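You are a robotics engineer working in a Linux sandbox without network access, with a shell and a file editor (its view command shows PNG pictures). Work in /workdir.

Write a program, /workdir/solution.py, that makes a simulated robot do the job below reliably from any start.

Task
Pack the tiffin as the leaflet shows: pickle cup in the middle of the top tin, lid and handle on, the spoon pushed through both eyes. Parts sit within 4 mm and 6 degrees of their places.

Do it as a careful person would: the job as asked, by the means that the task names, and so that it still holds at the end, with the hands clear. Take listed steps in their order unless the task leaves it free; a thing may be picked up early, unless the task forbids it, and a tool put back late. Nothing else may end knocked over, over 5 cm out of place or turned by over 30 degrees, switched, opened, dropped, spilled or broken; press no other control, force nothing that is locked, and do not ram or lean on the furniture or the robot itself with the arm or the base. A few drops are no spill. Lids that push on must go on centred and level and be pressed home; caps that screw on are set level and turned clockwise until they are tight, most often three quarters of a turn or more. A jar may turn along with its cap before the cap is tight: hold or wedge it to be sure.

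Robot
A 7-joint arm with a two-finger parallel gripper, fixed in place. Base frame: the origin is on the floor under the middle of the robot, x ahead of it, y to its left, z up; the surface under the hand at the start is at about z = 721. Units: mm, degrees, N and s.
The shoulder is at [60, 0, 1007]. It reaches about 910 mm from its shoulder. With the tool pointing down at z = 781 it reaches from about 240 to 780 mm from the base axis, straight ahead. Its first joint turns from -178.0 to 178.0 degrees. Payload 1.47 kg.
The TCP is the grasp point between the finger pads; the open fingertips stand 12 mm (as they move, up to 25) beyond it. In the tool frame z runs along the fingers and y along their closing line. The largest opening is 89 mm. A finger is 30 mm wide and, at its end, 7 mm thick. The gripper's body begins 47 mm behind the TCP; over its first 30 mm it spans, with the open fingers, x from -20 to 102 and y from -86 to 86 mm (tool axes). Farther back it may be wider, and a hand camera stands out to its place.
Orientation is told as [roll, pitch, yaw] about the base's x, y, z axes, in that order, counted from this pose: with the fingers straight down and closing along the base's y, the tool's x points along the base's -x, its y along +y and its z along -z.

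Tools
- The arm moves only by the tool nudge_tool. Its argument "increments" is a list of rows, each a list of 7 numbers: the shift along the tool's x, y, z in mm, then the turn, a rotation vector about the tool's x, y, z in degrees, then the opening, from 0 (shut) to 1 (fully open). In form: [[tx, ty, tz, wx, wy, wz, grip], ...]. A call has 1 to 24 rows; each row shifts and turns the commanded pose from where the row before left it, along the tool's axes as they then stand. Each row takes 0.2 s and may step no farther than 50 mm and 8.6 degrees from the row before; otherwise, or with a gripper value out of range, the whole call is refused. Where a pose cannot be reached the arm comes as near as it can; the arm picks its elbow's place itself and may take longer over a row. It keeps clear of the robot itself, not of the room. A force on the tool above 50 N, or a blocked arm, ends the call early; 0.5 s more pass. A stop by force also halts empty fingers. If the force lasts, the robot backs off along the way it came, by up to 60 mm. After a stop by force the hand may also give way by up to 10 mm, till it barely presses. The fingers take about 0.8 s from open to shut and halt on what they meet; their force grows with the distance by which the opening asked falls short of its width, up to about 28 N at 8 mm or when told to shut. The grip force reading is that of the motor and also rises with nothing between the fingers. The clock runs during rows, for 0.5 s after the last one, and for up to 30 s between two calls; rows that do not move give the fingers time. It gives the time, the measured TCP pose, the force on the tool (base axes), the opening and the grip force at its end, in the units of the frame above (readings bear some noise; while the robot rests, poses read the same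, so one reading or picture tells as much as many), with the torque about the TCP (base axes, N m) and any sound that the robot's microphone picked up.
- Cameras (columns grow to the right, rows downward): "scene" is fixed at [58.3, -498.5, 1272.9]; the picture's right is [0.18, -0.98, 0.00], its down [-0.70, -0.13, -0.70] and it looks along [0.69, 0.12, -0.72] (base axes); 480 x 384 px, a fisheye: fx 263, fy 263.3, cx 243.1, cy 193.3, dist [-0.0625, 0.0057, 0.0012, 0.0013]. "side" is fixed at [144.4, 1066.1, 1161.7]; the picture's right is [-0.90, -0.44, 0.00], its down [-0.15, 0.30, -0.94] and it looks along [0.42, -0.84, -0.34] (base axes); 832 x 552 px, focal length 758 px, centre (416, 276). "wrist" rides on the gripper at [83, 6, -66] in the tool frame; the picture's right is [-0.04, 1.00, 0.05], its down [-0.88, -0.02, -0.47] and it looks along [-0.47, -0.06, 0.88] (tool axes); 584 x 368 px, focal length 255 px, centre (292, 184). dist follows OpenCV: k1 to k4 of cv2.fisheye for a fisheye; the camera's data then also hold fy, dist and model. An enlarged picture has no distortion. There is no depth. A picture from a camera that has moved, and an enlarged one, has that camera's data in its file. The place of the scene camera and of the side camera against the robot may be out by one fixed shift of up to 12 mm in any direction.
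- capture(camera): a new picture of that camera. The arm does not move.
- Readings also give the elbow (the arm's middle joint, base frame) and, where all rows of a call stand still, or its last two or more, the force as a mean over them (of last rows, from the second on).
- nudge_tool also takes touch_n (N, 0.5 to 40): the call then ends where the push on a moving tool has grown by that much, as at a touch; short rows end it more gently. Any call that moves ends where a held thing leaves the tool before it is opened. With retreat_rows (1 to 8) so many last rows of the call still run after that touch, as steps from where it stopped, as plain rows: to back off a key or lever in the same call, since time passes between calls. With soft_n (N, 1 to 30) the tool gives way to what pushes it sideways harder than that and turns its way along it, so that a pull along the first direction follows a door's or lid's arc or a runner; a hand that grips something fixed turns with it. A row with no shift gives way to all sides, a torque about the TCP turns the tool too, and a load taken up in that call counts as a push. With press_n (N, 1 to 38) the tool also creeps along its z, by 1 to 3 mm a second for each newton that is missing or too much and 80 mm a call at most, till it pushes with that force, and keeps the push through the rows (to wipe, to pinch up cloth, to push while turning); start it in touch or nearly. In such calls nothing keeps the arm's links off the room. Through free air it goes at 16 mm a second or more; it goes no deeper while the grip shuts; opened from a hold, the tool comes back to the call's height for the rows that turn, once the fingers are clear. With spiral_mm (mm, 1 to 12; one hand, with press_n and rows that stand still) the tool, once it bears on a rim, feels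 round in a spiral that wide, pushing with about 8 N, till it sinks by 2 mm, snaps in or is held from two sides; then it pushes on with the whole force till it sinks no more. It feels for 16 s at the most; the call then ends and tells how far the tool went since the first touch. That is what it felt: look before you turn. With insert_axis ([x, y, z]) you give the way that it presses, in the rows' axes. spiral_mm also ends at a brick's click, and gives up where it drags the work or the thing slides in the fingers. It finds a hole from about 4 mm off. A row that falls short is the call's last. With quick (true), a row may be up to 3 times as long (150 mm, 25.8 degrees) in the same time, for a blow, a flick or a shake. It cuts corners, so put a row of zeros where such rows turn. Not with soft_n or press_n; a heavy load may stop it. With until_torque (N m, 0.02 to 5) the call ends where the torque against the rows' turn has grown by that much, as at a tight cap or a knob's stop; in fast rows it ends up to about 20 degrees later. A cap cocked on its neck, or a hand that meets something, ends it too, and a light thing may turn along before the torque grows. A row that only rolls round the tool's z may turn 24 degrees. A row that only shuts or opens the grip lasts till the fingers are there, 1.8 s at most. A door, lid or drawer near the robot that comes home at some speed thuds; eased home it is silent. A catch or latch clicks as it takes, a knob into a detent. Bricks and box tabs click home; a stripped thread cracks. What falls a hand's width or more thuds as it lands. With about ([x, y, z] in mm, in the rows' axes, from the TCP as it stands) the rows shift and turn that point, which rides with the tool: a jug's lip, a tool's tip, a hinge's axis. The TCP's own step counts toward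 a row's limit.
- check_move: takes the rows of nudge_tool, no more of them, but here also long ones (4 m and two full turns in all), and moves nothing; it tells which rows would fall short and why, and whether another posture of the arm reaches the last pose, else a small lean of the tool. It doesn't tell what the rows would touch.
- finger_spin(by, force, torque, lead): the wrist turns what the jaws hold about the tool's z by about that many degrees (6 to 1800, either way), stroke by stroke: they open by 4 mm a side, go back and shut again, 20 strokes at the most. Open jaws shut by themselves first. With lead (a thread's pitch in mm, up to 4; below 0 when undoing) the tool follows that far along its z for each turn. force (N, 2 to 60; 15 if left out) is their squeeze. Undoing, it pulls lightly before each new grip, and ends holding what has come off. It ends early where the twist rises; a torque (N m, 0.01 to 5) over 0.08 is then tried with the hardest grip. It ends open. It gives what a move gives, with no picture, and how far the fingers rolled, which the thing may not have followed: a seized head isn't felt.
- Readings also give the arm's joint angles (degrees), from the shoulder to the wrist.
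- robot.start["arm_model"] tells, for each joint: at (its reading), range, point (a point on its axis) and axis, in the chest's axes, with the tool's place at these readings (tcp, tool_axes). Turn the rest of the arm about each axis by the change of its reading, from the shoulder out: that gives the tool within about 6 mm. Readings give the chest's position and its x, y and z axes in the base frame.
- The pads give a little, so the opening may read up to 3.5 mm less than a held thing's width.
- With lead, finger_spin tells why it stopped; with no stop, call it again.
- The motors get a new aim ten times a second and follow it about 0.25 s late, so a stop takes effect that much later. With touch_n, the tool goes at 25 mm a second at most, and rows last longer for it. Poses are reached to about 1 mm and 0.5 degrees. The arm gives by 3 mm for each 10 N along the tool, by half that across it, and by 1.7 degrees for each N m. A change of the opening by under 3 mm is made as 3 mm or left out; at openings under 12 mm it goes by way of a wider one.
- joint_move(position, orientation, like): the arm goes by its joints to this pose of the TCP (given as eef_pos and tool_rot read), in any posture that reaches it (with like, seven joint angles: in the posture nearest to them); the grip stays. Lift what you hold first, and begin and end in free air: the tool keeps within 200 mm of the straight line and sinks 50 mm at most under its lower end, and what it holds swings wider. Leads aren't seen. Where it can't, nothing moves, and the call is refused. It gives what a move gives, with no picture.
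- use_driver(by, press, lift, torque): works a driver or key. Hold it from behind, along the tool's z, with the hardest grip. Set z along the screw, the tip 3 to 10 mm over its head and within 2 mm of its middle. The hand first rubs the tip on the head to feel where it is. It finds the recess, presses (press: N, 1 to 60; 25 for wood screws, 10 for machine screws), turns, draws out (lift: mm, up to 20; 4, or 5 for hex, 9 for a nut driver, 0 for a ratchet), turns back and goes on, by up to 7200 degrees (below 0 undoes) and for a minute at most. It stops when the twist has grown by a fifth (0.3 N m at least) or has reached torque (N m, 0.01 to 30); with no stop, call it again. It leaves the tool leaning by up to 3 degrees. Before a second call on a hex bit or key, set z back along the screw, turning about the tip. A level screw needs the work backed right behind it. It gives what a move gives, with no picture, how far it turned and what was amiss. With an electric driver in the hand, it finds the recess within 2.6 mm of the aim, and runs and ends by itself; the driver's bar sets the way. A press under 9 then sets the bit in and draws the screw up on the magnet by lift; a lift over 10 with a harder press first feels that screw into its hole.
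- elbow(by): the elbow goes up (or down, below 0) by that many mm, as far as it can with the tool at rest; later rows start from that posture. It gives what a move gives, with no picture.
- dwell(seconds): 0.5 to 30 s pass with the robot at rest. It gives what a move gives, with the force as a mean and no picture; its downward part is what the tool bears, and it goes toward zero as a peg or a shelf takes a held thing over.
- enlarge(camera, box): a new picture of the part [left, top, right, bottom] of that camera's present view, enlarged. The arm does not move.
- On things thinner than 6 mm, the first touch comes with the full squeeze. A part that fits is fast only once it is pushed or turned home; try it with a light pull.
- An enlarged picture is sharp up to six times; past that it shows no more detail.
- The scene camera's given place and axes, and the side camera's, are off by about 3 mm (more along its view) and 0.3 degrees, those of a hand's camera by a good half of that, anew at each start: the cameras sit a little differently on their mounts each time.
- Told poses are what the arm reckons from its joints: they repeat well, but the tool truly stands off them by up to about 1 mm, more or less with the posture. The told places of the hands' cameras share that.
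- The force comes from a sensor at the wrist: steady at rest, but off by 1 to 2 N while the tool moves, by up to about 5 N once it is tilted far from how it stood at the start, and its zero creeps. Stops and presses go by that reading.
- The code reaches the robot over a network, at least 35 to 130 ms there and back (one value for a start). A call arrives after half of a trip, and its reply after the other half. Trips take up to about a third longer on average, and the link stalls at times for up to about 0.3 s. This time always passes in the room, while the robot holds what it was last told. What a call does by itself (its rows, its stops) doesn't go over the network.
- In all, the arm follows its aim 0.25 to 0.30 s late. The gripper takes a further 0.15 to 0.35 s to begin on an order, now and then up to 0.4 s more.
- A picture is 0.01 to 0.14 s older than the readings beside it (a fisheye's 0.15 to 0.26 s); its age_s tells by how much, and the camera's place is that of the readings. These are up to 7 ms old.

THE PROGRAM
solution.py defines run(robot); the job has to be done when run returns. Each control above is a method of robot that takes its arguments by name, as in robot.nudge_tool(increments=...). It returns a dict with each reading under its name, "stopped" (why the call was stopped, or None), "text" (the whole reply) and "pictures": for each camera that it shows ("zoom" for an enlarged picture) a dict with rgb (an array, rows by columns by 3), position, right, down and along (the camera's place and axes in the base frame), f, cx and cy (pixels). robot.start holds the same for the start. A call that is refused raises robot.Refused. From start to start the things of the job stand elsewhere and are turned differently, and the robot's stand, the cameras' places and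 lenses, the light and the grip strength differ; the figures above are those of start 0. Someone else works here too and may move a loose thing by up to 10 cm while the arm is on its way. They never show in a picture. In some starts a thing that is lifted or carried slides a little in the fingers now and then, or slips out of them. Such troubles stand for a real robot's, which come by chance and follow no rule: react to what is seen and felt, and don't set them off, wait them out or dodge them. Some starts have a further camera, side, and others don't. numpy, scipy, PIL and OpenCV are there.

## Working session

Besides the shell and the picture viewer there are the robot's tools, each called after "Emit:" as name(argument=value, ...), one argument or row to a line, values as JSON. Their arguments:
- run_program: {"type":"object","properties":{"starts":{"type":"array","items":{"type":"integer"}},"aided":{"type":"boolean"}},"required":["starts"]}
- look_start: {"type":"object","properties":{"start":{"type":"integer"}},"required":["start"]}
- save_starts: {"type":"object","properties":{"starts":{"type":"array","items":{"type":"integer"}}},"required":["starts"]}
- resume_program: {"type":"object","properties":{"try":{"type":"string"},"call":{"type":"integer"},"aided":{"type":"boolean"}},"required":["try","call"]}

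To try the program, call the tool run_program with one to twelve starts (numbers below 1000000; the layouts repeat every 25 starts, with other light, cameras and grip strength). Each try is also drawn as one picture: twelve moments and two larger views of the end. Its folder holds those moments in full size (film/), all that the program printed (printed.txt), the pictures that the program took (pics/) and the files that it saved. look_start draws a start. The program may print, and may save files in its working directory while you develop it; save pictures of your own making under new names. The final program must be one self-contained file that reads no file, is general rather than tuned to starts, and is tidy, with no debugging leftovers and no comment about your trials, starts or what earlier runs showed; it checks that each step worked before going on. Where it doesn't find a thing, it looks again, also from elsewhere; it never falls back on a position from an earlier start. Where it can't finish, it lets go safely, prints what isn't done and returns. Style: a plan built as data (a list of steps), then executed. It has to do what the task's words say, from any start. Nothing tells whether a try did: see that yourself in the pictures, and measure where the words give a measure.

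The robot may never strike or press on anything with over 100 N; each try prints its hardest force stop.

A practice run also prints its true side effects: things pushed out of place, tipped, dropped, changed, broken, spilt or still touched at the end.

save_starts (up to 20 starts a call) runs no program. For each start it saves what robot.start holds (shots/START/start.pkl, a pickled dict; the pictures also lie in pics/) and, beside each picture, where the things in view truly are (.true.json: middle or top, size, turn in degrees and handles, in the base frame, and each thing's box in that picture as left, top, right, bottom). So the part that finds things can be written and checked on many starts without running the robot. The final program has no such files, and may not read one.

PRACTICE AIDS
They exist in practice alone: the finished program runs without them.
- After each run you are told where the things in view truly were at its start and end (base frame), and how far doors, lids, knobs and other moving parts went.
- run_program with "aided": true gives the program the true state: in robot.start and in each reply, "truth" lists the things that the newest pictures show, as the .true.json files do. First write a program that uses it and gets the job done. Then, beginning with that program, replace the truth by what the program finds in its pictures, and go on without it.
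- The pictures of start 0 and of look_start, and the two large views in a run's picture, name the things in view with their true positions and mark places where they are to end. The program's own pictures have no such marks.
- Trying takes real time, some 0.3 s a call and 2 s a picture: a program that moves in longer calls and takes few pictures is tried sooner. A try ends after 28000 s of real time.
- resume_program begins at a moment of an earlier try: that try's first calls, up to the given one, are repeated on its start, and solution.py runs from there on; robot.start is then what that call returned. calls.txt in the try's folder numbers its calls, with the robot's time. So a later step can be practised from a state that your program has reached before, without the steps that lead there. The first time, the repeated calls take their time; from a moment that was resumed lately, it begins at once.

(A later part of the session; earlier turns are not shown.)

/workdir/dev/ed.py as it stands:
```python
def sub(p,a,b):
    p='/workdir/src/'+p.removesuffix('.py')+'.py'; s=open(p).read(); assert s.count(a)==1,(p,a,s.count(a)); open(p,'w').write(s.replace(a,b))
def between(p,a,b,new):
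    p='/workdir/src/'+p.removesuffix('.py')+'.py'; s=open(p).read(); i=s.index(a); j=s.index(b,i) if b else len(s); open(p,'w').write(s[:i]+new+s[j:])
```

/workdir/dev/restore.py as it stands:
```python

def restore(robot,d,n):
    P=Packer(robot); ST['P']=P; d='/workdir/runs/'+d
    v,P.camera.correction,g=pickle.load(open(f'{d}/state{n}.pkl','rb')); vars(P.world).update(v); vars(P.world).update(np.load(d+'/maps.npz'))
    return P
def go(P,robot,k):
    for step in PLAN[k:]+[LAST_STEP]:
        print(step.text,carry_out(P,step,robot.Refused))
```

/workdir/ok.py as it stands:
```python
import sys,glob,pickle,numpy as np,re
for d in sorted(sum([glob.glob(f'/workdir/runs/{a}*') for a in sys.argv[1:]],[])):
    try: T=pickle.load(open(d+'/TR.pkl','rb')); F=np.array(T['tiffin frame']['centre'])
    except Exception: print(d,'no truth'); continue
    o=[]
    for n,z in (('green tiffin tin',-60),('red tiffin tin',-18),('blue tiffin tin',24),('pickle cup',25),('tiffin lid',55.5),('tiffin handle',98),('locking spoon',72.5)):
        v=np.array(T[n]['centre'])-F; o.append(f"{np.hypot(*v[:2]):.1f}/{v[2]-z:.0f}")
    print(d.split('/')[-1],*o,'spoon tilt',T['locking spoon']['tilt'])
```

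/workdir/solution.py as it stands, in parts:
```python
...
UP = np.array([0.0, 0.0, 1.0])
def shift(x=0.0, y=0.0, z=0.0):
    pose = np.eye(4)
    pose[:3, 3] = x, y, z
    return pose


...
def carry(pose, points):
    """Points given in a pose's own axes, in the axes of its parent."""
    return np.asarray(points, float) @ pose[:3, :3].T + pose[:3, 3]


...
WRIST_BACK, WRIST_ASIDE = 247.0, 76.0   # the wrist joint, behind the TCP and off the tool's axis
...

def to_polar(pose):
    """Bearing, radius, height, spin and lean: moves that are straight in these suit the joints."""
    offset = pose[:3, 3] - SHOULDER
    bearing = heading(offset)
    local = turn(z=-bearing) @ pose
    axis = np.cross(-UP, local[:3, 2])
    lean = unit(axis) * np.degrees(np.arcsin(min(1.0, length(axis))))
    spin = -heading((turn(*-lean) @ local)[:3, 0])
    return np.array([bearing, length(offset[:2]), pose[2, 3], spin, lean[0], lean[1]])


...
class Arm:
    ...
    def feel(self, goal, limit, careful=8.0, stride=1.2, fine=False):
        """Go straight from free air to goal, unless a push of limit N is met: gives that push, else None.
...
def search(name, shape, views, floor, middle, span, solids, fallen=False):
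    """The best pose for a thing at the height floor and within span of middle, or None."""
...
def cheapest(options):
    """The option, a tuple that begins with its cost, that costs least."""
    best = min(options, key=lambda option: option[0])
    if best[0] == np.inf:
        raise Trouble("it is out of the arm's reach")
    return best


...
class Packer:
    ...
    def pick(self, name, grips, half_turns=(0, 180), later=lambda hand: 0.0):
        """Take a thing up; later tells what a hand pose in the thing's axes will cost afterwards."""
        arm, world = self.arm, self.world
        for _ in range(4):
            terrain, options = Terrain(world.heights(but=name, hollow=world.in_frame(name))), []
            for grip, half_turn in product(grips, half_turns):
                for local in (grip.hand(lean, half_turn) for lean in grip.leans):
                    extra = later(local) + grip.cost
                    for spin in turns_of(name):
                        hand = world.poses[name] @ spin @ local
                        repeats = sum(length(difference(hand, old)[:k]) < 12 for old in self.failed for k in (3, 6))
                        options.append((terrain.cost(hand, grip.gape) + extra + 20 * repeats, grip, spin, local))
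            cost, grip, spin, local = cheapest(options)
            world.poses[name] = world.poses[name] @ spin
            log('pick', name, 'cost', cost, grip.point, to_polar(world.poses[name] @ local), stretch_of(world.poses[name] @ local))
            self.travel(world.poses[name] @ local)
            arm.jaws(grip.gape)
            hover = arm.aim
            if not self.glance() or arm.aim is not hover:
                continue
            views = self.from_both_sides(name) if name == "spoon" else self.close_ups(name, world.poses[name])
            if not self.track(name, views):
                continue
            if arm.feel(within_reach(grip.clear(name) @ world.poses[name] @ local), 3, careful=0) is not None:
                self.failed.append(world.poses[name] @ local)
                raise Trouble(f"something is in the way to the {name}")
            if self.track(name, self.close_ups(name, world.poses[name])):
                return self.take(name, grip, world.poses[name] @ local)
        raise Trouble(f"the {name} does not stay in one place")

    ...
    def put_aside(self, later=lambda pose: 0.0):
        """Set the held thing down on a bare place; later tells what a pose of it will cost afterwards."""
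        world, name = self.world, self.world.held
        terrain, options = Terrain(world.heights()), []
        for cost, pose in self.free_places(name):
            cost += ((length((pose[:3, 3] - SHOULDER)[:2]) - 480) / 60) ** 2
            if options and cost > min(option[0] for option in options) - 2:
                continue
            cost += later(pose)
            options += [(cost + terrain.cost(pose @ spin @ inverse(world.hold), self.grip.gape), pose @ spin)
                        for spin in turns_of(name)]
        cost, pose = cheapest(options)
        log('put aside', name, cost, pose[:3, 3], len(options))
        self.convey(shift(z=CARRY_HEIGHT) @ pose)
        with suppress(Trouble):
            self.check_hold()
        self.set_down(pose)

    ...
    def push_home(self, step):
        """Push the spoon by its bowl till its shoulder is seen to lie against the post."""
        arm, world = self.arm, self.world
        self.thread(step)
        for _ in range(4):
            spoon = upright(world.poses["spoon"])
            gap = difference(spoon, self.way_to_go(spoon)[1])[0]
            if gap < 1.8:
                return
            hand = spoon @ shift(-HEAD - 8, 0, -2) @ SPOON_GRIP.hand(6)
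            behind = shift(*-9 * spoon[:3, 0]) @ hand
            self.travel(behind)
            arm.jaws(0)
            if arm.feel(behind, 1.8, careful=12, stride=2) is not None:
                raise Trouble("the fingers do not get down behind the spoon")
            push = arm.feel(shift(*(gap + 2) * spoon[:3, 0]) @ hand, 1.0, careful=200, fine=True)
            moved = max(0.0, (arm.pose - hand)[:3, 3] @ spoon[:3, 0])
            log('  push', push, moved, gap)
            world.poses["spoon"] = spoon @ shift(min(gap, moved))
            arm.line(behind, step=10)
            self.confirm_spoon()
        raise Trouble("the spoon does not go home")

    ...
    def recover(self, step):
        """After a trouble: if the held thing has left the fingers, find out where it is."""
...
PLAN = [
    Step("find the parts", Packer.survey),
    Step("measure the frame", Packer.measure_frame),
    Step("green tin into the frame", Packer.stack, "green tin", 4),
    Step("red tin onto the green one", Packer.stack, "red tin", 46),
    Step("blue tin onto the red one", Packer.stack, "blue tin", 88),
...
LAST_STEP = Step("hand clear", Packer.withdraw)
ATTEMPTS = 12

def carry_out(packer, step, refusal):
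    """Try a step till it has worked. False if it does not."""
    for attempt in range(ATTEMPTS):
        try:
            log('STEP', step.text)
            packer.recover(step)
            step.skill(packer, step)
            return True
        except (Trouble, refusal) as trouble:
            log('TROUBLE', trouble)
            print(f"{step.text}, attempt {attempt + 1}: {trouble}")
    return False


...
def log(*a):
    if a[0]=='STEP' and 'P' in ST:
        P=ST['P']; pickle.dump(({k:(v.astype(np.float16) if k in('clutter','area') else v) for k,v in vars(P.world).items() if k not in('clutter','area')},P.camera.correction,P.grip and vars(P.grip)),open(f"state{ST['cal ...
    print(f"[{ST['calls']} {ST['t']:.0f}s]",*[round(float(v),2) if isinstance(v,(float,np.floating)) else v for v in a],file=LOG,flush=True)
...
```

Emit:
run_program(
  starts=[237,240,241,242,243,244,245,246,247,248],
  aided=true,
)

```text
start 237: the program ran to its end; ended at 1218 s after 924 calls; force stops 0; side effects: none; picture: runs/053_start237/film.png
truly, at the start (base frame, mm): tiffin frame middle [448.0, 530.0, 804.0], turned -103.0 degrees; green tiffin tin middle [495.0, 729.0, 740.0], turned 6.0 degrees; red tiffin tin middle [300.0, 685.0, 740.0], turned -98.0 degrees; blue tiffin tin middle [498.0, 370.0, 740.0], turned 75.0 degrees; pickle cup middle [354.0, 491.0, 729.0], turned 170.0 degrees; tiffin lid middle [347.0, 339.0, 729.0], turned -32.0 degrees; tiffin handle middle [384.0, 614.0, 745.0], turned 12.0 degrees; locking spoon middle [200.0, 506.0, 730.0], turned -85.0 degrees
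truly, at the end (base frame, mm): tiffin frame middle [448.0, 530.0, 804.0], turned -103.0 degrees; green tiffin tin middle [448.0, 530.0, 744.0], turned -25.0 degrees; red tiffin tin middle [447.0, 530.0, 786.0], turned -151.0 degrees; blue tiffin tin middle [447.0, 532.0, 828.0], turned 154.0 degrees; pickle cup middle [448.0, 531.0, 829.0], turned 47.0 degrees; tiffin lid middle [447.0, 532.0, 859.0], turned -25.0 degrees; tiffin handle middle [449.0, 530.0, 902.0], turned 77.0 degrees; locking spoon middle [444.0, 510.0, 877.0], turned -103.0 degrees; spoon rest middle [214.0, 496.0, 725.0], turned -50.0 degrees; leaflet middle [696.0, 583.0, 849.0], turned -94.0 degrees
The tiffin is packed.

start 240: the program ran to its end; ended at 1105 s after 857 calls; force stops 0; side effects: none; picture: runs/053_start240/film.png
truly, at the start (base frame, mm): tiffin frame middle [568.0, 373.0, 820.0], turned -85.0 degrees; green tiffin tin middle [614.0, 548.0, 756.0], turned -46.0 degrees; red tiffin tin middle [633.0, 210.0, 756.0], turned 30.0 degrees; blue tiffin tin middle [471.0, 615.0, 756.0], turned 134.0 degrees; pickle cup middle [326.0, 408.0, 745.0], turned -112.0 degrees; tiffin lid middle [370.0, 232.0, 745.0], turned -26.0 degrees; tiffin handle middle [450.0, 364.0, 761.0], turned -87.0 degrees; locking spoon middle [389.0, 415.0, 750.0], turned -89.0 degrees; spoon rest middle [391.0, 404.0, 741.0], turned -86.0 degrees
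truly, at the end (base frame, mm): tiffin frame middle [568.0, 373.0, 820.0], turned -85.0 degrees; green tiffin tin middle [567.0, 374.0, 760.0], turned -74.0 degrees; red tiffin tin middle [568.0, 374.0, 802.0], turned 125.0 degrees; blue tiffin tin middle [568.0, 374.0, 844.0], turned -130.0 degrees; pickle cup middle [568.0, 373.0, 845.0], turned -47.0 degrees; tiffin lid middle [568.0, 374.0, 875.0], turned 10.0 degrees; tiffin handle middle [568.0, 373.0, 918.0], turned -86.0 degrees; locking spoon middle [570.0, 353.0, 893.0], turned -85.0 degrees; leaflet middle [838.0, 382.0, 865.0], turned -82.0 degrees; spoon rest middle [391.0, 404.0, 741.0], turned -86.0 degrees
The tiffin is packed.

start 241: the program ran to its end; ended at 1236 s after 922 calls; force stops 0; side effects: none; picture: runs/053_start241/film.png
truly, at the start (base frame, mm): tiffin frame middle [454.0, 404.0, 807.0], turned -23.0 degrees; green tiffin tin middle [199.0, 452.0, 743.0], turned -70.0 degrees; red tiffin tin middle [336.0, 573.0, 743.0], turned 29.0 degrees; blue tiffin tin middle [562.0, 303.0, 743.0], turned -60.0 degrees; pickle cup middle [279.0, 638.0, 732.0], turned -19.0 degrees; tiffin lid middle [430.0, 174.0, 732.0], turned -29.0 degrees; tiffin handle middle [372.0, 363.0, 748.0], turned -52.0 degrees; locking spoon middle [293.0, 327.0, 737.0], turned -47.0 degrees; spoon rest middle [296.0, 324.0, 728.0], turned -47.0 degrees
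truly, at the end (base frame, mm): tiffin frame middle [454.0, 404.0, 807.0], turned -23.0 degrees; green tiffin tin middle [454.0, 405.0, 747.0], turned -152.0 degrees; red tiffin tin middle [454.0, 404.0, 789.0], turned -53.0 degrees; blue tiffin tin middle [453.0, 404.0, 831.0], turned -92.0 degrees; pickle cup middle [453.0, 404.0, 832.0], turned -91.0 degrees; tiffin lid middle [453.0, 404.0, 862.0], turned -62.0 degrees; tiffin handle middle [454.0, 404.0, 905.0], turned 157.0 degrees; locking spoon middle [436.0, 412.0, 880.0], turned 157.0 degrees; spoon rest middle [296.0, 324.0, 728.0], turned -47.0 degrees; stirring spoon middle [77.0, 543.0, 785.0], turned -34.0 degrees; stirring spoon middle [40.0, 568.0, 785.0], turned -34.0 degrees; green pot lid middle [180.0, 666.0, 732.0], turned -7.0 degrees; white pot lid middle [251.0, 710.0, 732.0], turned 51.0 degrees; carrier handle middle [-5.0, 597.0, 796.0], turned 56.0 degrees; leaflet middle [614.0, 641.0, 852.0], turned -46.0 degrees; spoon block middle [33.0, 571.0, 737.0], turned -34.0 degrees
spoon through both eyes, attempt 1: stopped in row 6: the held thing left the tool; the commanded pose is now the measured one
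The tiffin is packed.

start 242: the program ran to its end; ended at 1144 s after 898 calls; force stops 0; side effects: none; picture: runs/053_start242/film.png
truly, at the start (base frame, mm): tiffin frame middle [645.0, 196.0, 805.0], turned -21.0 degrees; green tiffin tin middle [636.0, 22.0, 741.0], turned -18.0 degrees; red tiffin tin middle [653.0, 319.0, 741.0], turned 27.0 degrees; blue tiffin tin middle [465.0, 320.0, 741.0], turned 14.0 degrees; pickle cup middle [449.0, 451.0, 730.0], turned 11.0 degrees; tiffin lid middle [481.0, -50.0, 730.0], turned -61.0 degrees; tiffin handle middle [481.0, 113.0, 746.0], turned -94.0 degrees; locking spoon middle [389.0, 132.0, 723.0], turned -104.0 degrees; spoon rest middle [384.0, 130.0, 726.0], turned -64.0 degrees; stirring spoon middle [365.0, 465.0, 783.0], turned -92.0 degrees
truly, at the end (base frame, mm): tiffin frame middle [645.0, 196.0, 805.0], turned -21.0 degrees; green tiffin tin middle [646.0, 196.0, 745.0], turned -27.0 degrees; red tiffin tin middle [645.0, 195.0, 787.0], turned -27.0 degrees; blue tiffin tin middle [645.0, 196.0, 829.0], turned -27.0 degrees; pickle cup middle [645.0, 197.0, 830.0], turned -9.0 degrees; tiffin lid middle [645.0, 196.0, 860.0], turned -51.0 degrees; tiffin handle middle [645.0, 195.0, 903.0], turned 159.0 degrees; locking spoon middle [626.0, 204.0, 878.0], turned 159.0 degrees; stirring spoon middle [365.0, 465.0, 783.0], turned -92.0 degrees; spoon rest middle [384.0, 130.0, 726.0], turned -64.0 degrees; stirring spoon middle [367.0, 509.0, 783.0], turned -92.0 degrees; green pot lid middle [522.0, 491.0, 730.0], turned 63.0 degrees; carrier handle middle [368.0, 563.0, 794.0], turned -2.0 degrees; spoon block middle [366.0, 517.0, 735.0], turned -92.0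 degrees; white pot lid middle [634.0, 506.0, 730.0], turned -47.0 degrees; leaflet middle [859.0, 210.0, 850.0], turned -88.0 degrees
spoon through both eyes, attempt 1: stopped in row 4: the held thing left the tool; the commanded pose is now the measured one
The tiffin is packed.

start 243: the program ran to its end; ended at 1147 s after 854 calls; force stops 0; side effects: none; picture: runs/053_start243/film.png
truly, at the start (base frame, mm): tiffin frame middle [601.0, 397.0, 808.0], turned -5.0 degrees; green tiffin tin middle [360.0, 610.0, 744.0], turned 169.0 degrees; red tiffin tin middle [591.0, 257.0, 744.0], turned 49.0 degrees; blue tiffin tin middle [564.0, 596.0, 744.0], turned -147.0 degrees; pickle cup middle [336.0, 394.0, 733.0], turned -58.0 degrees; tiffin lid middle [397.0, 249.0, 733.0], turned 25.0 degrees; tiffin handle middle [460.0, 458.0, 749.0], turned -98.0 degrees; locking spoon middle [403.0, 443.0, 738.0], turned -84.0 degrees; spoon rest middle [392.0, 433.0, 729.0], turned -80.0 degrees
truly, at the end (base frame, mm): tiffin frame middle [601.0, 397.0, 808.0], turned -5.0 degrees; green tiffin tin middle [602.0, 397.0, 748.0], turned 115.0 degrees; red tiffin tin middle [601.0, 397.0, 790.0], turned 34.0 degrees; blue tiffin tin middle [601.0, 397.0, 832.0], turned -114.0 degrees; pickle cup middle [602.0, 397.0, 833.0], turned -83.0 degrees; tiffin lid middle [601.0, 397.0, 863.0], turned 1.0 degrees; tiffin handle middle [601.0, 397.0, 906.0], turned 175.0 degrees; locking spoon middle [581.0, 398.0, 881.0], turned 175.0 degrees; spoon rest middle [392.0, 433.0, 729.0], turned -80.0 degrees; stirring spoon middle [330.0, 740.0, 786.0], turned -99.0 degrees; leaflet middle [837.0, 426.0, 853.0], turned -93.0 degrees
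The tiffin is packed.

start 244: the program ran to its end; ended at 1177 s after 894 calls; force stops 0; side effects: none; picture: runs/053_start244/film.png
truly, at the start (base frame, mm): tiffin frame middle [585.0, 331.0, 816.0], turned 5.0 degrees; green tiffin tin middle [457.0, 506.0, 752.0], turned -49.0 degrees; red tiffin tin middle [573.0, 123.0, 752.0], turned -155.0 degrees; blue tiffin tin middle [633.0, 481.0, 752.0], turned -13.0 degrees; pickle cup middle [481.0, 243.0, 741.0], turned -66.0 degrees; tiffin lid middle [377.0, 146.0, 742.0], turned 101.0 degrees; tiffin handle middle [466.0, 360.0, 757.0], turned -146.0 degrees; locking spoon middle [328.0, 334.0, 735.0], turned -87.0 degrees; spoon rest middle [341.0, 323.0, 737.0], turned -38.0 degrees; stirring spoon middle [420.0, 651.0, 794.0], turned -77.0 degrees; stirring spoon middle [410.0, 694.0, 794.0], turned -77.0 degrees
truly, at the end (base frame, mm): tiffin frame middle [585.0, 330.0, 816.0], turned 4.0 degrees; green tiffin tin middle [586.0, 331.0, 756.0], turned -88.0 degrees; red tiffin tin middle [585.0, 330.0, 798.0], turned -162.0 degrees; blue tiffin tin middle [586.0, 330.0, 840.0], turned -100.0 degrees; pickle cup middle [586.0, 330.0, 841.0], turned 49.0 degrees; tiffin lid middle [586.0, 330.0, 872.0], turned 104.0 degrees; tiffin handle middle [586.0, 330.0, 914.0], turned -176.0 degrees; locking spoon middle [565.0, 328.0, 889.0], turned -176.0 degrees; spoon rest middle [341.0, 323.0, 737.0], turned -38.0 degrees; stirring spoon middle [420.0, 651.0, 794.0], turned -77.0 degrees; leaflet middle [809.0, 282.0, 861.0], turned -99.0 degrees; stirring spoon middle [410.0, 694.0, 794.0], turned -77.0 degrees
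spoon off its rest, attempt 1: the fingers do not get down beside the spoon
The tiffin is packed.

start 245: the program ran to its end; ended at 1231 s after 912 calls; force stops 0; side effects: none; picture: runs/053_start245/film.png
truly, at the start (base frame, mm): tiffin frame middle [542.0, 365.0, 806.0], turned 128.0 degrees; green tiffin tin middle [546.0, 183.0, 742.0], turned -157.0 degrees; red tiffin tin middle [511.0, 552.0, 742.0], turned 50.0 degrees; blue tiffin tin middle [334.0, 548.0, 742.0], turned 0.0 degrees; pickle cup middle [262.0, 427.0, 731.0], turned -53.0 degrees; tiffin lid middle [334.0, 188.0, 731.0], turned 89.0 degrees; tiffin handle middle [403.0, 338.0, 747.0], turned -75.0 degrees; locking spoon middle [313.0, 373.0, 723.0], turned -89.0 degrees
truly, at the end (base frame, mm): tiffin frame middle [542.0, 365.0, 806.0], turned 128.0 degrees; green tiffin tin middle [543.0, 365.0, 746.0], turned 121.0 degrees; red tiffin tin middle [543.0, 366.0, 788.0], turned 89.0 degrees; blue tiffin tin middle [543.0, 366.0, 830.0], turned 56.0 degrees; pickle cup middle [543.0, 366.0, 831.0], turned 55.0 degrees; tiffin lid middle [543.0, 366.0, 861.0], turned 26.0 degrees; tiffin handle middle [542.0, 365.0, 904.0], turned 128.0 degrees; locking spoon middle [530.0, 381.0, 878.0], turned 128.0 degrees; stirring spoon middle [314.0, 696.0, 784.0], turned -64.0 degrees; spoon rest middle [316.0, 356.0, 727.0], turned -52.0 degrees; green pot lid middle [453.0, 692.0, 731.0], turned 37.0 degrees; stirring spoon middle [294.0, 736.0, 784.0], turned -64.0 degrees; white pot lid middle [539.0, 706.0, 731.0], turned -8.0 degrees; spacer sleeve middle [379.0, 736.0, 735.0], turned 25.0 degrees; leaflet middle [767.0, 354.0, 850.0], turned -90.0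 degrees; carrier handle middle [270.0, 784.0, 794.0], turned 26.0 degrees
spoon off its rest, attempt 1: the fingers did not close on the spoon
The tiffin is packed.

start 246: the program ran to its end; ended at 1176 s after 879 calls; force stops 0; side effects: none; picture: runs/053_start246/film.png
truly, at the start (base frame, mm): tiffin frame middle [509.0, 307.0, 805.0], turned -94.0 degrees; green tiffin tin middle [379.0, 511.0, 741.0], turned -18.0 degrees; red tiffin tin middle [425.0, 125.0, 741.0], turned 8.0 degrees; blue tiffin tin middle [537.0, 436.0, 741.0], turned -7.0 degrees; pickle cup middle [511.0, 565.0, 730.0], turned -34.0 degrees; tiffin lid middle [311.0, 134.0, 730.0], turned 72.0 degrees; tiffin handle middle [410.0, 286.0, 746.0], turned -95.0 degrees; locking spoon middle [335.0, 317.0, 735.0], turned -101.0 degrees; spoon rest middle [326.0, 305.0, 726.0], turned -86.0 degrees; leaflet middle [773.0, 359.0, 850.0], turned -91.0 degrees; stirring spoon middle [353.0, 631.0, 783.0], turned -80.0 degrees
truly, at the end (base frame, mm): tiffin frame middle [509.0, 307.0, 805.0], turned -94.0 degrees; green tiffin tin middle [509.0, 307.0, 745.0], turned 22.0 degrees; red tiffin tin middle [509.0, 307.0, 787.0], turned 75.0 degrees; blue tiffin tin middle [509.0, 307.0, 829.0], turned 9.0 degrees; pickle cup middle [509.0, 307.0, 830.0], turned -8.0 degrees; tiffin lid middle [509.0, 307.0, 860.0], turned 137.0 degrees; tiffin handle middle [508.0, 306.0, 903.0], turned 86.0 degrees; locking spoon middle [508.0, 286.0, 878.0], turned -94.0 degrees; spoon rest middle [326.0, 305.0, 726.0], turned -86.0 degrees; leaflet middle [773.0, 359.0, 850.0], turned -91.0 degrees
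blue tin onto the red one, attempt 1: the blue tin has slid in the fingers
The tiffin is packed.

start 247: the program ran to its end; ended at 1294 s after 945 calls; force stops 0; side effects: none; picture: runs/053_start247/film.png
truly, at the start (base frame, mm): tiffin frame middle [514.0, 450.0, 814.0], turned -90.0 degrees; green tiffin tin middle [335.0, 700.0, 750.0], turned 2.0 degrees; red tiffin tin middle [558.0, 315.0, 750.0], turned -93.0 degrees; blue tiffin tin middle [531.0, 636.0, 750.0], turned -43.0 degrees; pickle cup middle [383.0, 567.0, 739.0], turned 15.0 degrees; tiffin lid middle [259.0, 325.0, 739.0], turned -17.0 degrees; tiffin handle middle [397.0, 413.0, 755.0], turned -102.0 degrees; locking spoon middle [323.0, 522.0, 741.0], turned -95.0 degrees
truly, at the end (base frame, mm): tiffin frame middle [514.0, 451.0, 814.0], turned -90.0 degrees; green tiffin tin middle [514.0, 451.0, 754.0], turned -58.0 degrees; red tiffin tin middle [515.0, 451.0, 796.0], turned -3.0 degrees; blue tiffin tin middle [515.0, 452.0, 838.0], turned -71.0 degrees; pickle cup middle [515.0, 451.0, 839.0], turned 76.0 degrees; tiffin lid middle [515.0, 452.0, 869.0], turned -6.0 degrees; tiffin handle middle [514.0, 453.0, 912.0], turned -90.0 degrees; locking spoon middle [515.0, 431.0, 887.0], turned -90.0 degrees; leaflet middle [747.0, 484.0, 859.0], turned -87.0 degrees; spoon rest middle [307.0, 505.0, 735.0], turned -118.0 degrees
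spoon through both eyes, attempt 1: the spoon catches on its way through the eyes
The tiffin is packed.

start 248: the program ran to its end; ended at 1150 s after 835 calls; force stops 0; side effects: none; picture: runs/053_start248/film.png
truly, at the start (base frame, mm): tiffin frame middle [495.0, 393.0, 805.0], turned -73.0 degrees; green tiffin tin middle [509.0, 597.0, 741.0], turned -179.0 degrees; red tiffin tin middle [296.0, 548.0, 741.0], turned 10.0 degrees; blue tiffin tin middle [524.0, 259.0, 741.0], turned -77.0 degrees; pickle cup middle [391.0, 442.0, 730.0], turned 7.0 degrees; tiffin lid middle [390.0, 188.0, 731.0], turned 99.0 degrees; tiffin handle middle [347.0, 321.0, 746.0], turned -96.0 degrees; locking spoon middle [281.0, 273.0, 735.0], turned -98.0 degrees; spoon rest middle [280.0, 260.0, 726.0], turned -98.0 degrees; stirring spoon middle [239.0, 677.0, 784.0], turned -97.0 degrees
truly, at the end (base frame, mm): tiffin frame middle [495.0, 393.0, 805.0], turned -73.0 degrees; green tiffin tin middle [494.0, 394.0, 745.0], turned 137.0 degrees; red tiffin tin middle [494.0, 394.0, 787.0], turned 47.0 degrees; blue tiffin tin middle [494.0, 394.0, 829.0], turned 7.0 degrees; pickle cup middle [494.0, 393.0, 830.0], turned -25.0 degrees; tiffin lid middle [494.0, 394.0, 861.0], turned 146.0 degrees; tiffin handle middle [495.0, 393.0, 903.0], turned -72.0 degrees; locking spoon middle [501.0, 374.0, 878.0], turned -74.0 degrees; leaflet middle [716.0, 382.0, 850.0], turned -86.0 degrees; spoon rest middle [280.0, 260.0, 726.0], turned -98.0 degrees
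The tiffin is packed.
```

```bash
cd /workdir && python3 ok.py 053; ./sm 053 "" 4; ./lg 053_start247 "spoon thr" "spoon pushed" "posts|opening|convey" | sed -n '2,18p'
```

```text
053_start237 0.0/0 1.0/0 2.2/0 1.0/0 2.2/-0 1.0/0 20.4/0 spoon tilt 0
053_start240 1.4/0 1.0/0 1.0/0 0.0/0 1.0/-0 0.0/0 20.1/0 spoon tilt 0
053_start241 1.0/0 0.0/0 1.0/0 1.0/0 1.0/-0 0.0/0 19.7/0 spoon tilt 0
053_start242 1.0/0 1.0/0 0.0/0 1.0/0 0.0/-0 1.0/0 20.6/0 spoon tilt 0
053_start243 1.0/0 0.0/0 0.0/0 1.0/0 0.0/-0 0.0/0 20.0/0 spoon tilt 0
053_start244 1.4/0 0.0/0 1.0/0 1.0/0 1.0/0 1.0/0 20.1/0 spoon tilt 0
053_start245 1.0/0 1.4/0 1.4/0 1.4/0 1.4/-0 0.0/0 20.0/-0 spoon tilt 0
053_start246 0.0/0 0.0/0 0.0/0 0.0/0 0.0/-0 1.4/0 21.0/0 spoon tilt 0
053_start247 0.0/0 1.0/0 1.4/0 1.0/0 1.4/-0 2.0/0 20.0/0 spoon tilt 0
053_start248 1.4/0 1.4/0 1.4/0 1.0/0 1.4/0 0.0/0 19.9/0 spoon tilt 0
== 053_start237 contacts 10 cpu 70.22 MB 343
== 053_start240 contacts 8 cpu 71.04 MB 341
== 053_start241 contacts 8 cpu 76.62 MB 343
[200 258s] SOUGHT red tin [295.47 528.29 719.7 ] 0.0 err [ 0.5 -0.7 0.7] 0.0 tilt 0
[536 719s] pick handle cost 52.8 (-28, 0, 50.0) [ 53.54 487.2 780.85 -74.82 -38.61 10.47] 479.33
[726 975s] SOUGHT spoon [231.05 503.03 724.25] 1.01 err [ 0.3 -1.1 2.2] -0.3 tilt 1
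== 053_start242 contacts 8 cpu 72.63 MB 341
[700 895s] SOUGHT spoon [487.06 302.52 723.06] 0.68 err [-0. 0.8 3.1] 0.1 tilt 1
== 053_start243 contacts 8 cpu 67.78 MB 348
== 053_start244 contacts 8 cpu 71.21 MB 340
== 053_start245 contacts 8 cpu 74.53 MB 343
[663 882s] SOUGHT spoon [304.29 338.6 726.25] 0.37 err [-0.3 0. 0.7] 0.4 tilt 0
== 053_start246 contacts 9 cpu 72.04 MB 341
[281 370s] SLID blue tin 0.83 [ -3.3 -1.56 -21.34 0.77 1.16 0. ] err [-0.1 -4. -1.9] 0.0 tilt 1 f20.jpg
== 053_start247 contacts 11 cpu 72.17 MB 344
== 053_start248 contacts 8 cpu 68.97 MB 343
[664 896s] track frame 0.87 [-0.06 -0.09 -0.48 0. 0. -0.11] err [-0.4 -0.3 -0. ] 0.0 tilt 0 f49.jpg
[664 896s] pick spoon cost 8.34 (-7, 0, 0) [ 59.62 689.56 750.6 149.62 -2.38 4.05] 631.3
[678 912s] track spoon 0.99 [ 1.8 0.32 0.48 -0.13 -0.17 0.4 ] err [ 0.1 -0.1 2.2] 0.4 tilt 1 f50.jpg
[684 927s] track spoon 0.99 [-0.28 0.41 0. -0. -0. -0.04] err [0.5 0.2 2.2] 0.4 tilt 1 f51.jpg
[695 942s] take: short by 1.19
[699 946s] hold2 spoon 1.0 [ 0.21 0.36 0. -0. 0. -0.25] err [-0.1 -0.5 1.5] 0.2 tilt 1 f52.jpg
[699 946s] thread [2, -1]
[704 959s] hold2 spoon 0.89 [ 2.55 0.17 0. -0. -0. 0.01] err [ 0.4 3.6 14.5] -0.2 tilt 8 f53.jpg
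[713 972s] advance [0.4 0.12 0.17] [ 0.41 -0.25 15.04]
[721 985s] advance [-3.9 0.52 0.54] [ 0.51 -14.88 -0.3 ]
[721 985s] TROUBLE the spoon catches on its way through the eyes
[721 985s] STEP spoon through both eyes
[723 988s] put aside spoon 40.47 [408.75 566.25 730.8 ] 20
[727 998s] hold2 spoon 0.98 [ 0.98 -0.1 -0. -0. 0. 0.28] err [-0.3 3.2 6.4] 0.5 tilt 2 f54.jpg
[743 1024s] advance [-0.39 -0.11 2.17] [-0.21 0.2 3.88]
[757 1040s] track frame 0.89 [ 1.42 -0.35 0.12 0. 0. 0.2 ] err [-0.1 0.1 0.1] 0.2 tilt 0 f55.jpg
[757 1040s] pick spoon cost 2.23 (-7, 0, 0) [ 57.98 657.71 750.6 -32.02 2.49 -3.98] 565.03
```

```bash
cd /workdir && cat > dev/final.py <<'E'
import ast,glob,re,collections
src=''.join(open(f).read() for f in sorted(glob.glob('/workdir/src/*.py')))
out='\n'.join(l for l in src.split('\n') if not re.match(r'\s*log(_\w+)?\(',l)).rstrip()+'\n'
tree=ast.parse(out)
for i,l in enumerate(out.split('\n'),1):
    if len(l)>120 or l!=l.rstrip(): print('long/space',i,len(l),l.strip()[:60])
    if re.search(r'(?<![.\w])log(_\w+)?\(',l): print('log',i)
loads=collections.Counter(n.id for n in ast.walk(tree) if isinstance(n,ast.Name) and isinstance(n.ctx,ast.Load))
attrs=collections.Counter(n.attr for n in ast.walk(tree) if isinstance(n,ast.Attribute) and isinstance(n.ctx,ast.Load))
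for n in ast.walk(tree):
    if isinstance(n,(ast.FunctionDef,ast.ClassDef)) and not loads[n.name]+attrs[n.name] and n.name not in('run','__init__'): print('unused def',n.name)
    if isinstance(n,ast.Attribute) and isinstance(n.ctx,ast.Store) and not attrs[n.attr]: print('unused attr',n.attr)
    if isinstance(n,ast.alias) and not loads[n.asname or n.name]: print('unused import',n.name)
    if isinstance(n,ast.FunctionDef):
        l={m.id for m in ast.walk(n) if isinstance(m,ast.Name) and isinstance(m.ctx,ast.Load)}
        for m in ast.walk(n):
            if isinstance(m,ast.Name) and isinstance(m.ctx,ast.Store) and m.id not in l and m.id!='_': print('unused local',n.name,m.id)
            if isinstance(m,ast.arg) and m.arg not in l and m.arg not in('self',): print('unused arg',n.name,m.arg)
for n in tree.body:
    if isinstance(n,ast.Assign):
        for m in ast.walk(n):
            if isinstance(m,ast.Name) and isinstance(m.ctx,ast.Store) and not loads[m.id]: print('unused global',m.id)
open('/workdir/solution.py','w').write(out); print(len(out.split('\n')),'lines')
E
python3 dev/final.py
```

```text
long/space 139 122 spine = np.vstack([np.linspace(carry(pose, -WRIST_BACK * UP)
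long/space 140 121 return np.vstack([spine + 52 * (np.sin(angle) * aside - np.c
unused local stereo cost
unused local stereo cost
unused arg survey step
unused local pick cost
unused arg measure_frame step
unused arg lay_out step
unused local push_home push
unused arg withdraw step
1792 lines
```

```bash
cd /workdir/dev && cat > e1.py <<'E'
from ed import *
F='f_skills'; G='g_spoon'
between('b_arm','    spine = np.vstack','\n\ndef to_polar','''    spine = np.r_[np.linspace(carry(pose, -WRIST_BACK * UP), wrist, 8), np.linspace(wrist, wrist + 250 * along, 25)]
    angles = np.linspace(-1.6, 1.6, 15)
    return np.vstack([spine + 52 * (np.sin(angle) * aside - np.cos(angle) * UP) for angle in angles])
''')
sub(F,"cost, grip, spin, local = cheapest(options)","_, grip, spin, local = cheapest(options)")
sub(F,"log('pick', name, 'cost', cost,","log('pick', name, 'cost', _,")
sub(F,'''        cost, pose = cheapest(options)
        log('put aside', name, cost,''','''        _, pose = cheapest(options)
        log('put aside', name, _,''')
sub(G,"push = arm.feel(shift(*(gap + 2)","arm.feel(shift(*(gap + 2)")
sub(G,"log('  push', push, moved, gap)","log('  push', moved, gap)")
between('h_plan','def carry_out',None,'''def carry_out(packer, step):
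    """Try a step till it has worked. False if it does not."""
    for attempt in range(ATTEMPTS):
        try:
            log('STEP', step.text)
            packer.recover(step)
            step.skill(packer, step)
            return True
        except Exception as trouble:    # whatever goes wrong, the hand has to let go and get clear in the end
            log('TROUBLE', trouble, '' if isinstance(trouble, Trouble) else 'CRASH ' + traceback.format_exc())
            print(f"{step.text}, attempt {attempt + 1}: {trouble}")
    return False


def run(robot):
    packer, to_do = Packer(robot), list(PLAN)
    while to_do and carry_out(packer, to_do[0]):
        to_do.pop(0)
    if not carry_out(packer, LAST_STEP):
        to_do.append(LAST_STEP)
    print("Not done: " + "; ".join(step.text for step in to_do) if to_do else "The tiffin is packed.")
''')
E
python3 e1.py; sed -i 's/carry_out(P,step,robot.Refused)/carry_out(P,step)/' restore.py; cd ..; python3 dev/final.py; cat ok.py; ls runs/053_start248; grep -n "# ---" solution.py; sed -n '/# -* the plan/,$p' solution.py | head -3;  grep -n -B4 -A1 -E "# -+ (the spoon|the plan|grips|vision)" solution.py | cut -c1-70
```

```text
unused local stereo cost
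unused local stereo cost
unused arg survey step
unused arg measure_frame step
unused arg lay_out step
unused arg withdraw step
1793 lines
import sys,glob,pickle,numpy as np,re
for d in sorted(sum([glob.glob(f'/workdir/runs/{a}*') for a in sys.argv[1:]],[])):
    try: T=pickle.load(open(d+'/TR.pkl','rb')); F=np.array(T['tiffin frame']['centre'])
    except Exception: print(d,'no truth'); continue
    o=[]
    for n,z in (('green tiffin tin',-60),('red tiffin tin',-18),('blue tiffin tin',24),('pickle cup',25),('tiffin lid',55.5),('tiffin handle',98),('locking spoon',72.5)):
        v=np.array(T[n]['centre'])-F; o.append(f"{np.hypot(*v[:2]):.1f}/{v[2]-z:.0f}")
    print(d.split('/')[-1],*o,'spoon tilt',T['locking spoon']['tilt'])
TR.pkl
busy.png
calls.txt
f01.jpg
f02.jpg
f03.jpg
f04.jpg
f05.jpg
f06.jpg
f07.jpg
f08.jpg
f09.jpg
f10.jpg
f11.jpg
f12.jpg
f13.jpg
f14.jpg
f15.jpg
f16.jpg
f17.jpg
f18.jpg
f19.jpg
f20.jpg
f21.jpg
f22.jpg
f23.jpg
f24.jpg
f25.jpg
f26.jpg
f27.jpg
f28.jpg
f29.jpg
f30.jpg
f31.jpg
f32.jpg
f33.jpg
f34.jpg
f35.jpg
f36.jpg
f37.jpg
f38.jpg
f39.jpg
f40.jpg
f41.jpg
f42.jpg
f43.jpg
f44.jpg
f45.jpg
f46.jpg
f47.jpg
f48.jpg
f49.jpg
f50.jpg
f51.jpg
f52.jpg
f53.jpg
f54.jpg
f55.jpg
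f56.jpg
f57.jpg
film
film.png
fits.pkl
log.txt
map.png
maps.npz
pics
printed.txt
solution.py
state178.pkl
state259.pkl
state340.pkl
state421.pkl
state516.pkl
state584.pkl
state647.pkl
state769.pkl
state833.pkl
state85.pkl
state97.pkl
15:# ---------------------------------------------------------------- geometry
86:# ---------------------------------------------------------------- arm
272:# ---------------------------------------------------------------- shapes
460:# ---------------------------------------------------------------- vision
849:# ---------------------------------------------------------------- the table and what is on it
994:# ---------------------------------------------------------------- grips
1052:# ---------------------------------------------------------------- skills
1077:    # -------------------------------- getting about
1135:    # -------------------------------- looking
1283:    # -------------------------------- taking and leaving
1404:    # -------------------------------- packing
1525:    # -------------------------------- the spoon
1642:    # -------------------------------- when things go wrong
1743:# ---------------------------------------------------------------- the plan
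# ---------------------------------------------------------------- the plan


456-        covered |= enter < leave
457-    return covered
458-
459-
460:# ----------------------------------------------------------------
461-
--
990-                  for name, pose in self.poses.items() if name not
991-        return np.maximum(self.clutter, solid_heights(things))
992-
993-
994:# ----------------------------------------------------------------
995-
--
1521-            raise Trouble(f"the {name} does not sit right")
1522-        world.packed[name] = shift(*local[:2, 3], step.height)
1523-        del world.poses[name]
1524-
1525:    # -------------------------------- the spoon
1526-
--
1739-            self.put_aside()
1740-        self.rise(room=80)
1741-
1742-
1743:# ---------------------------------------------------------------
1744-
```

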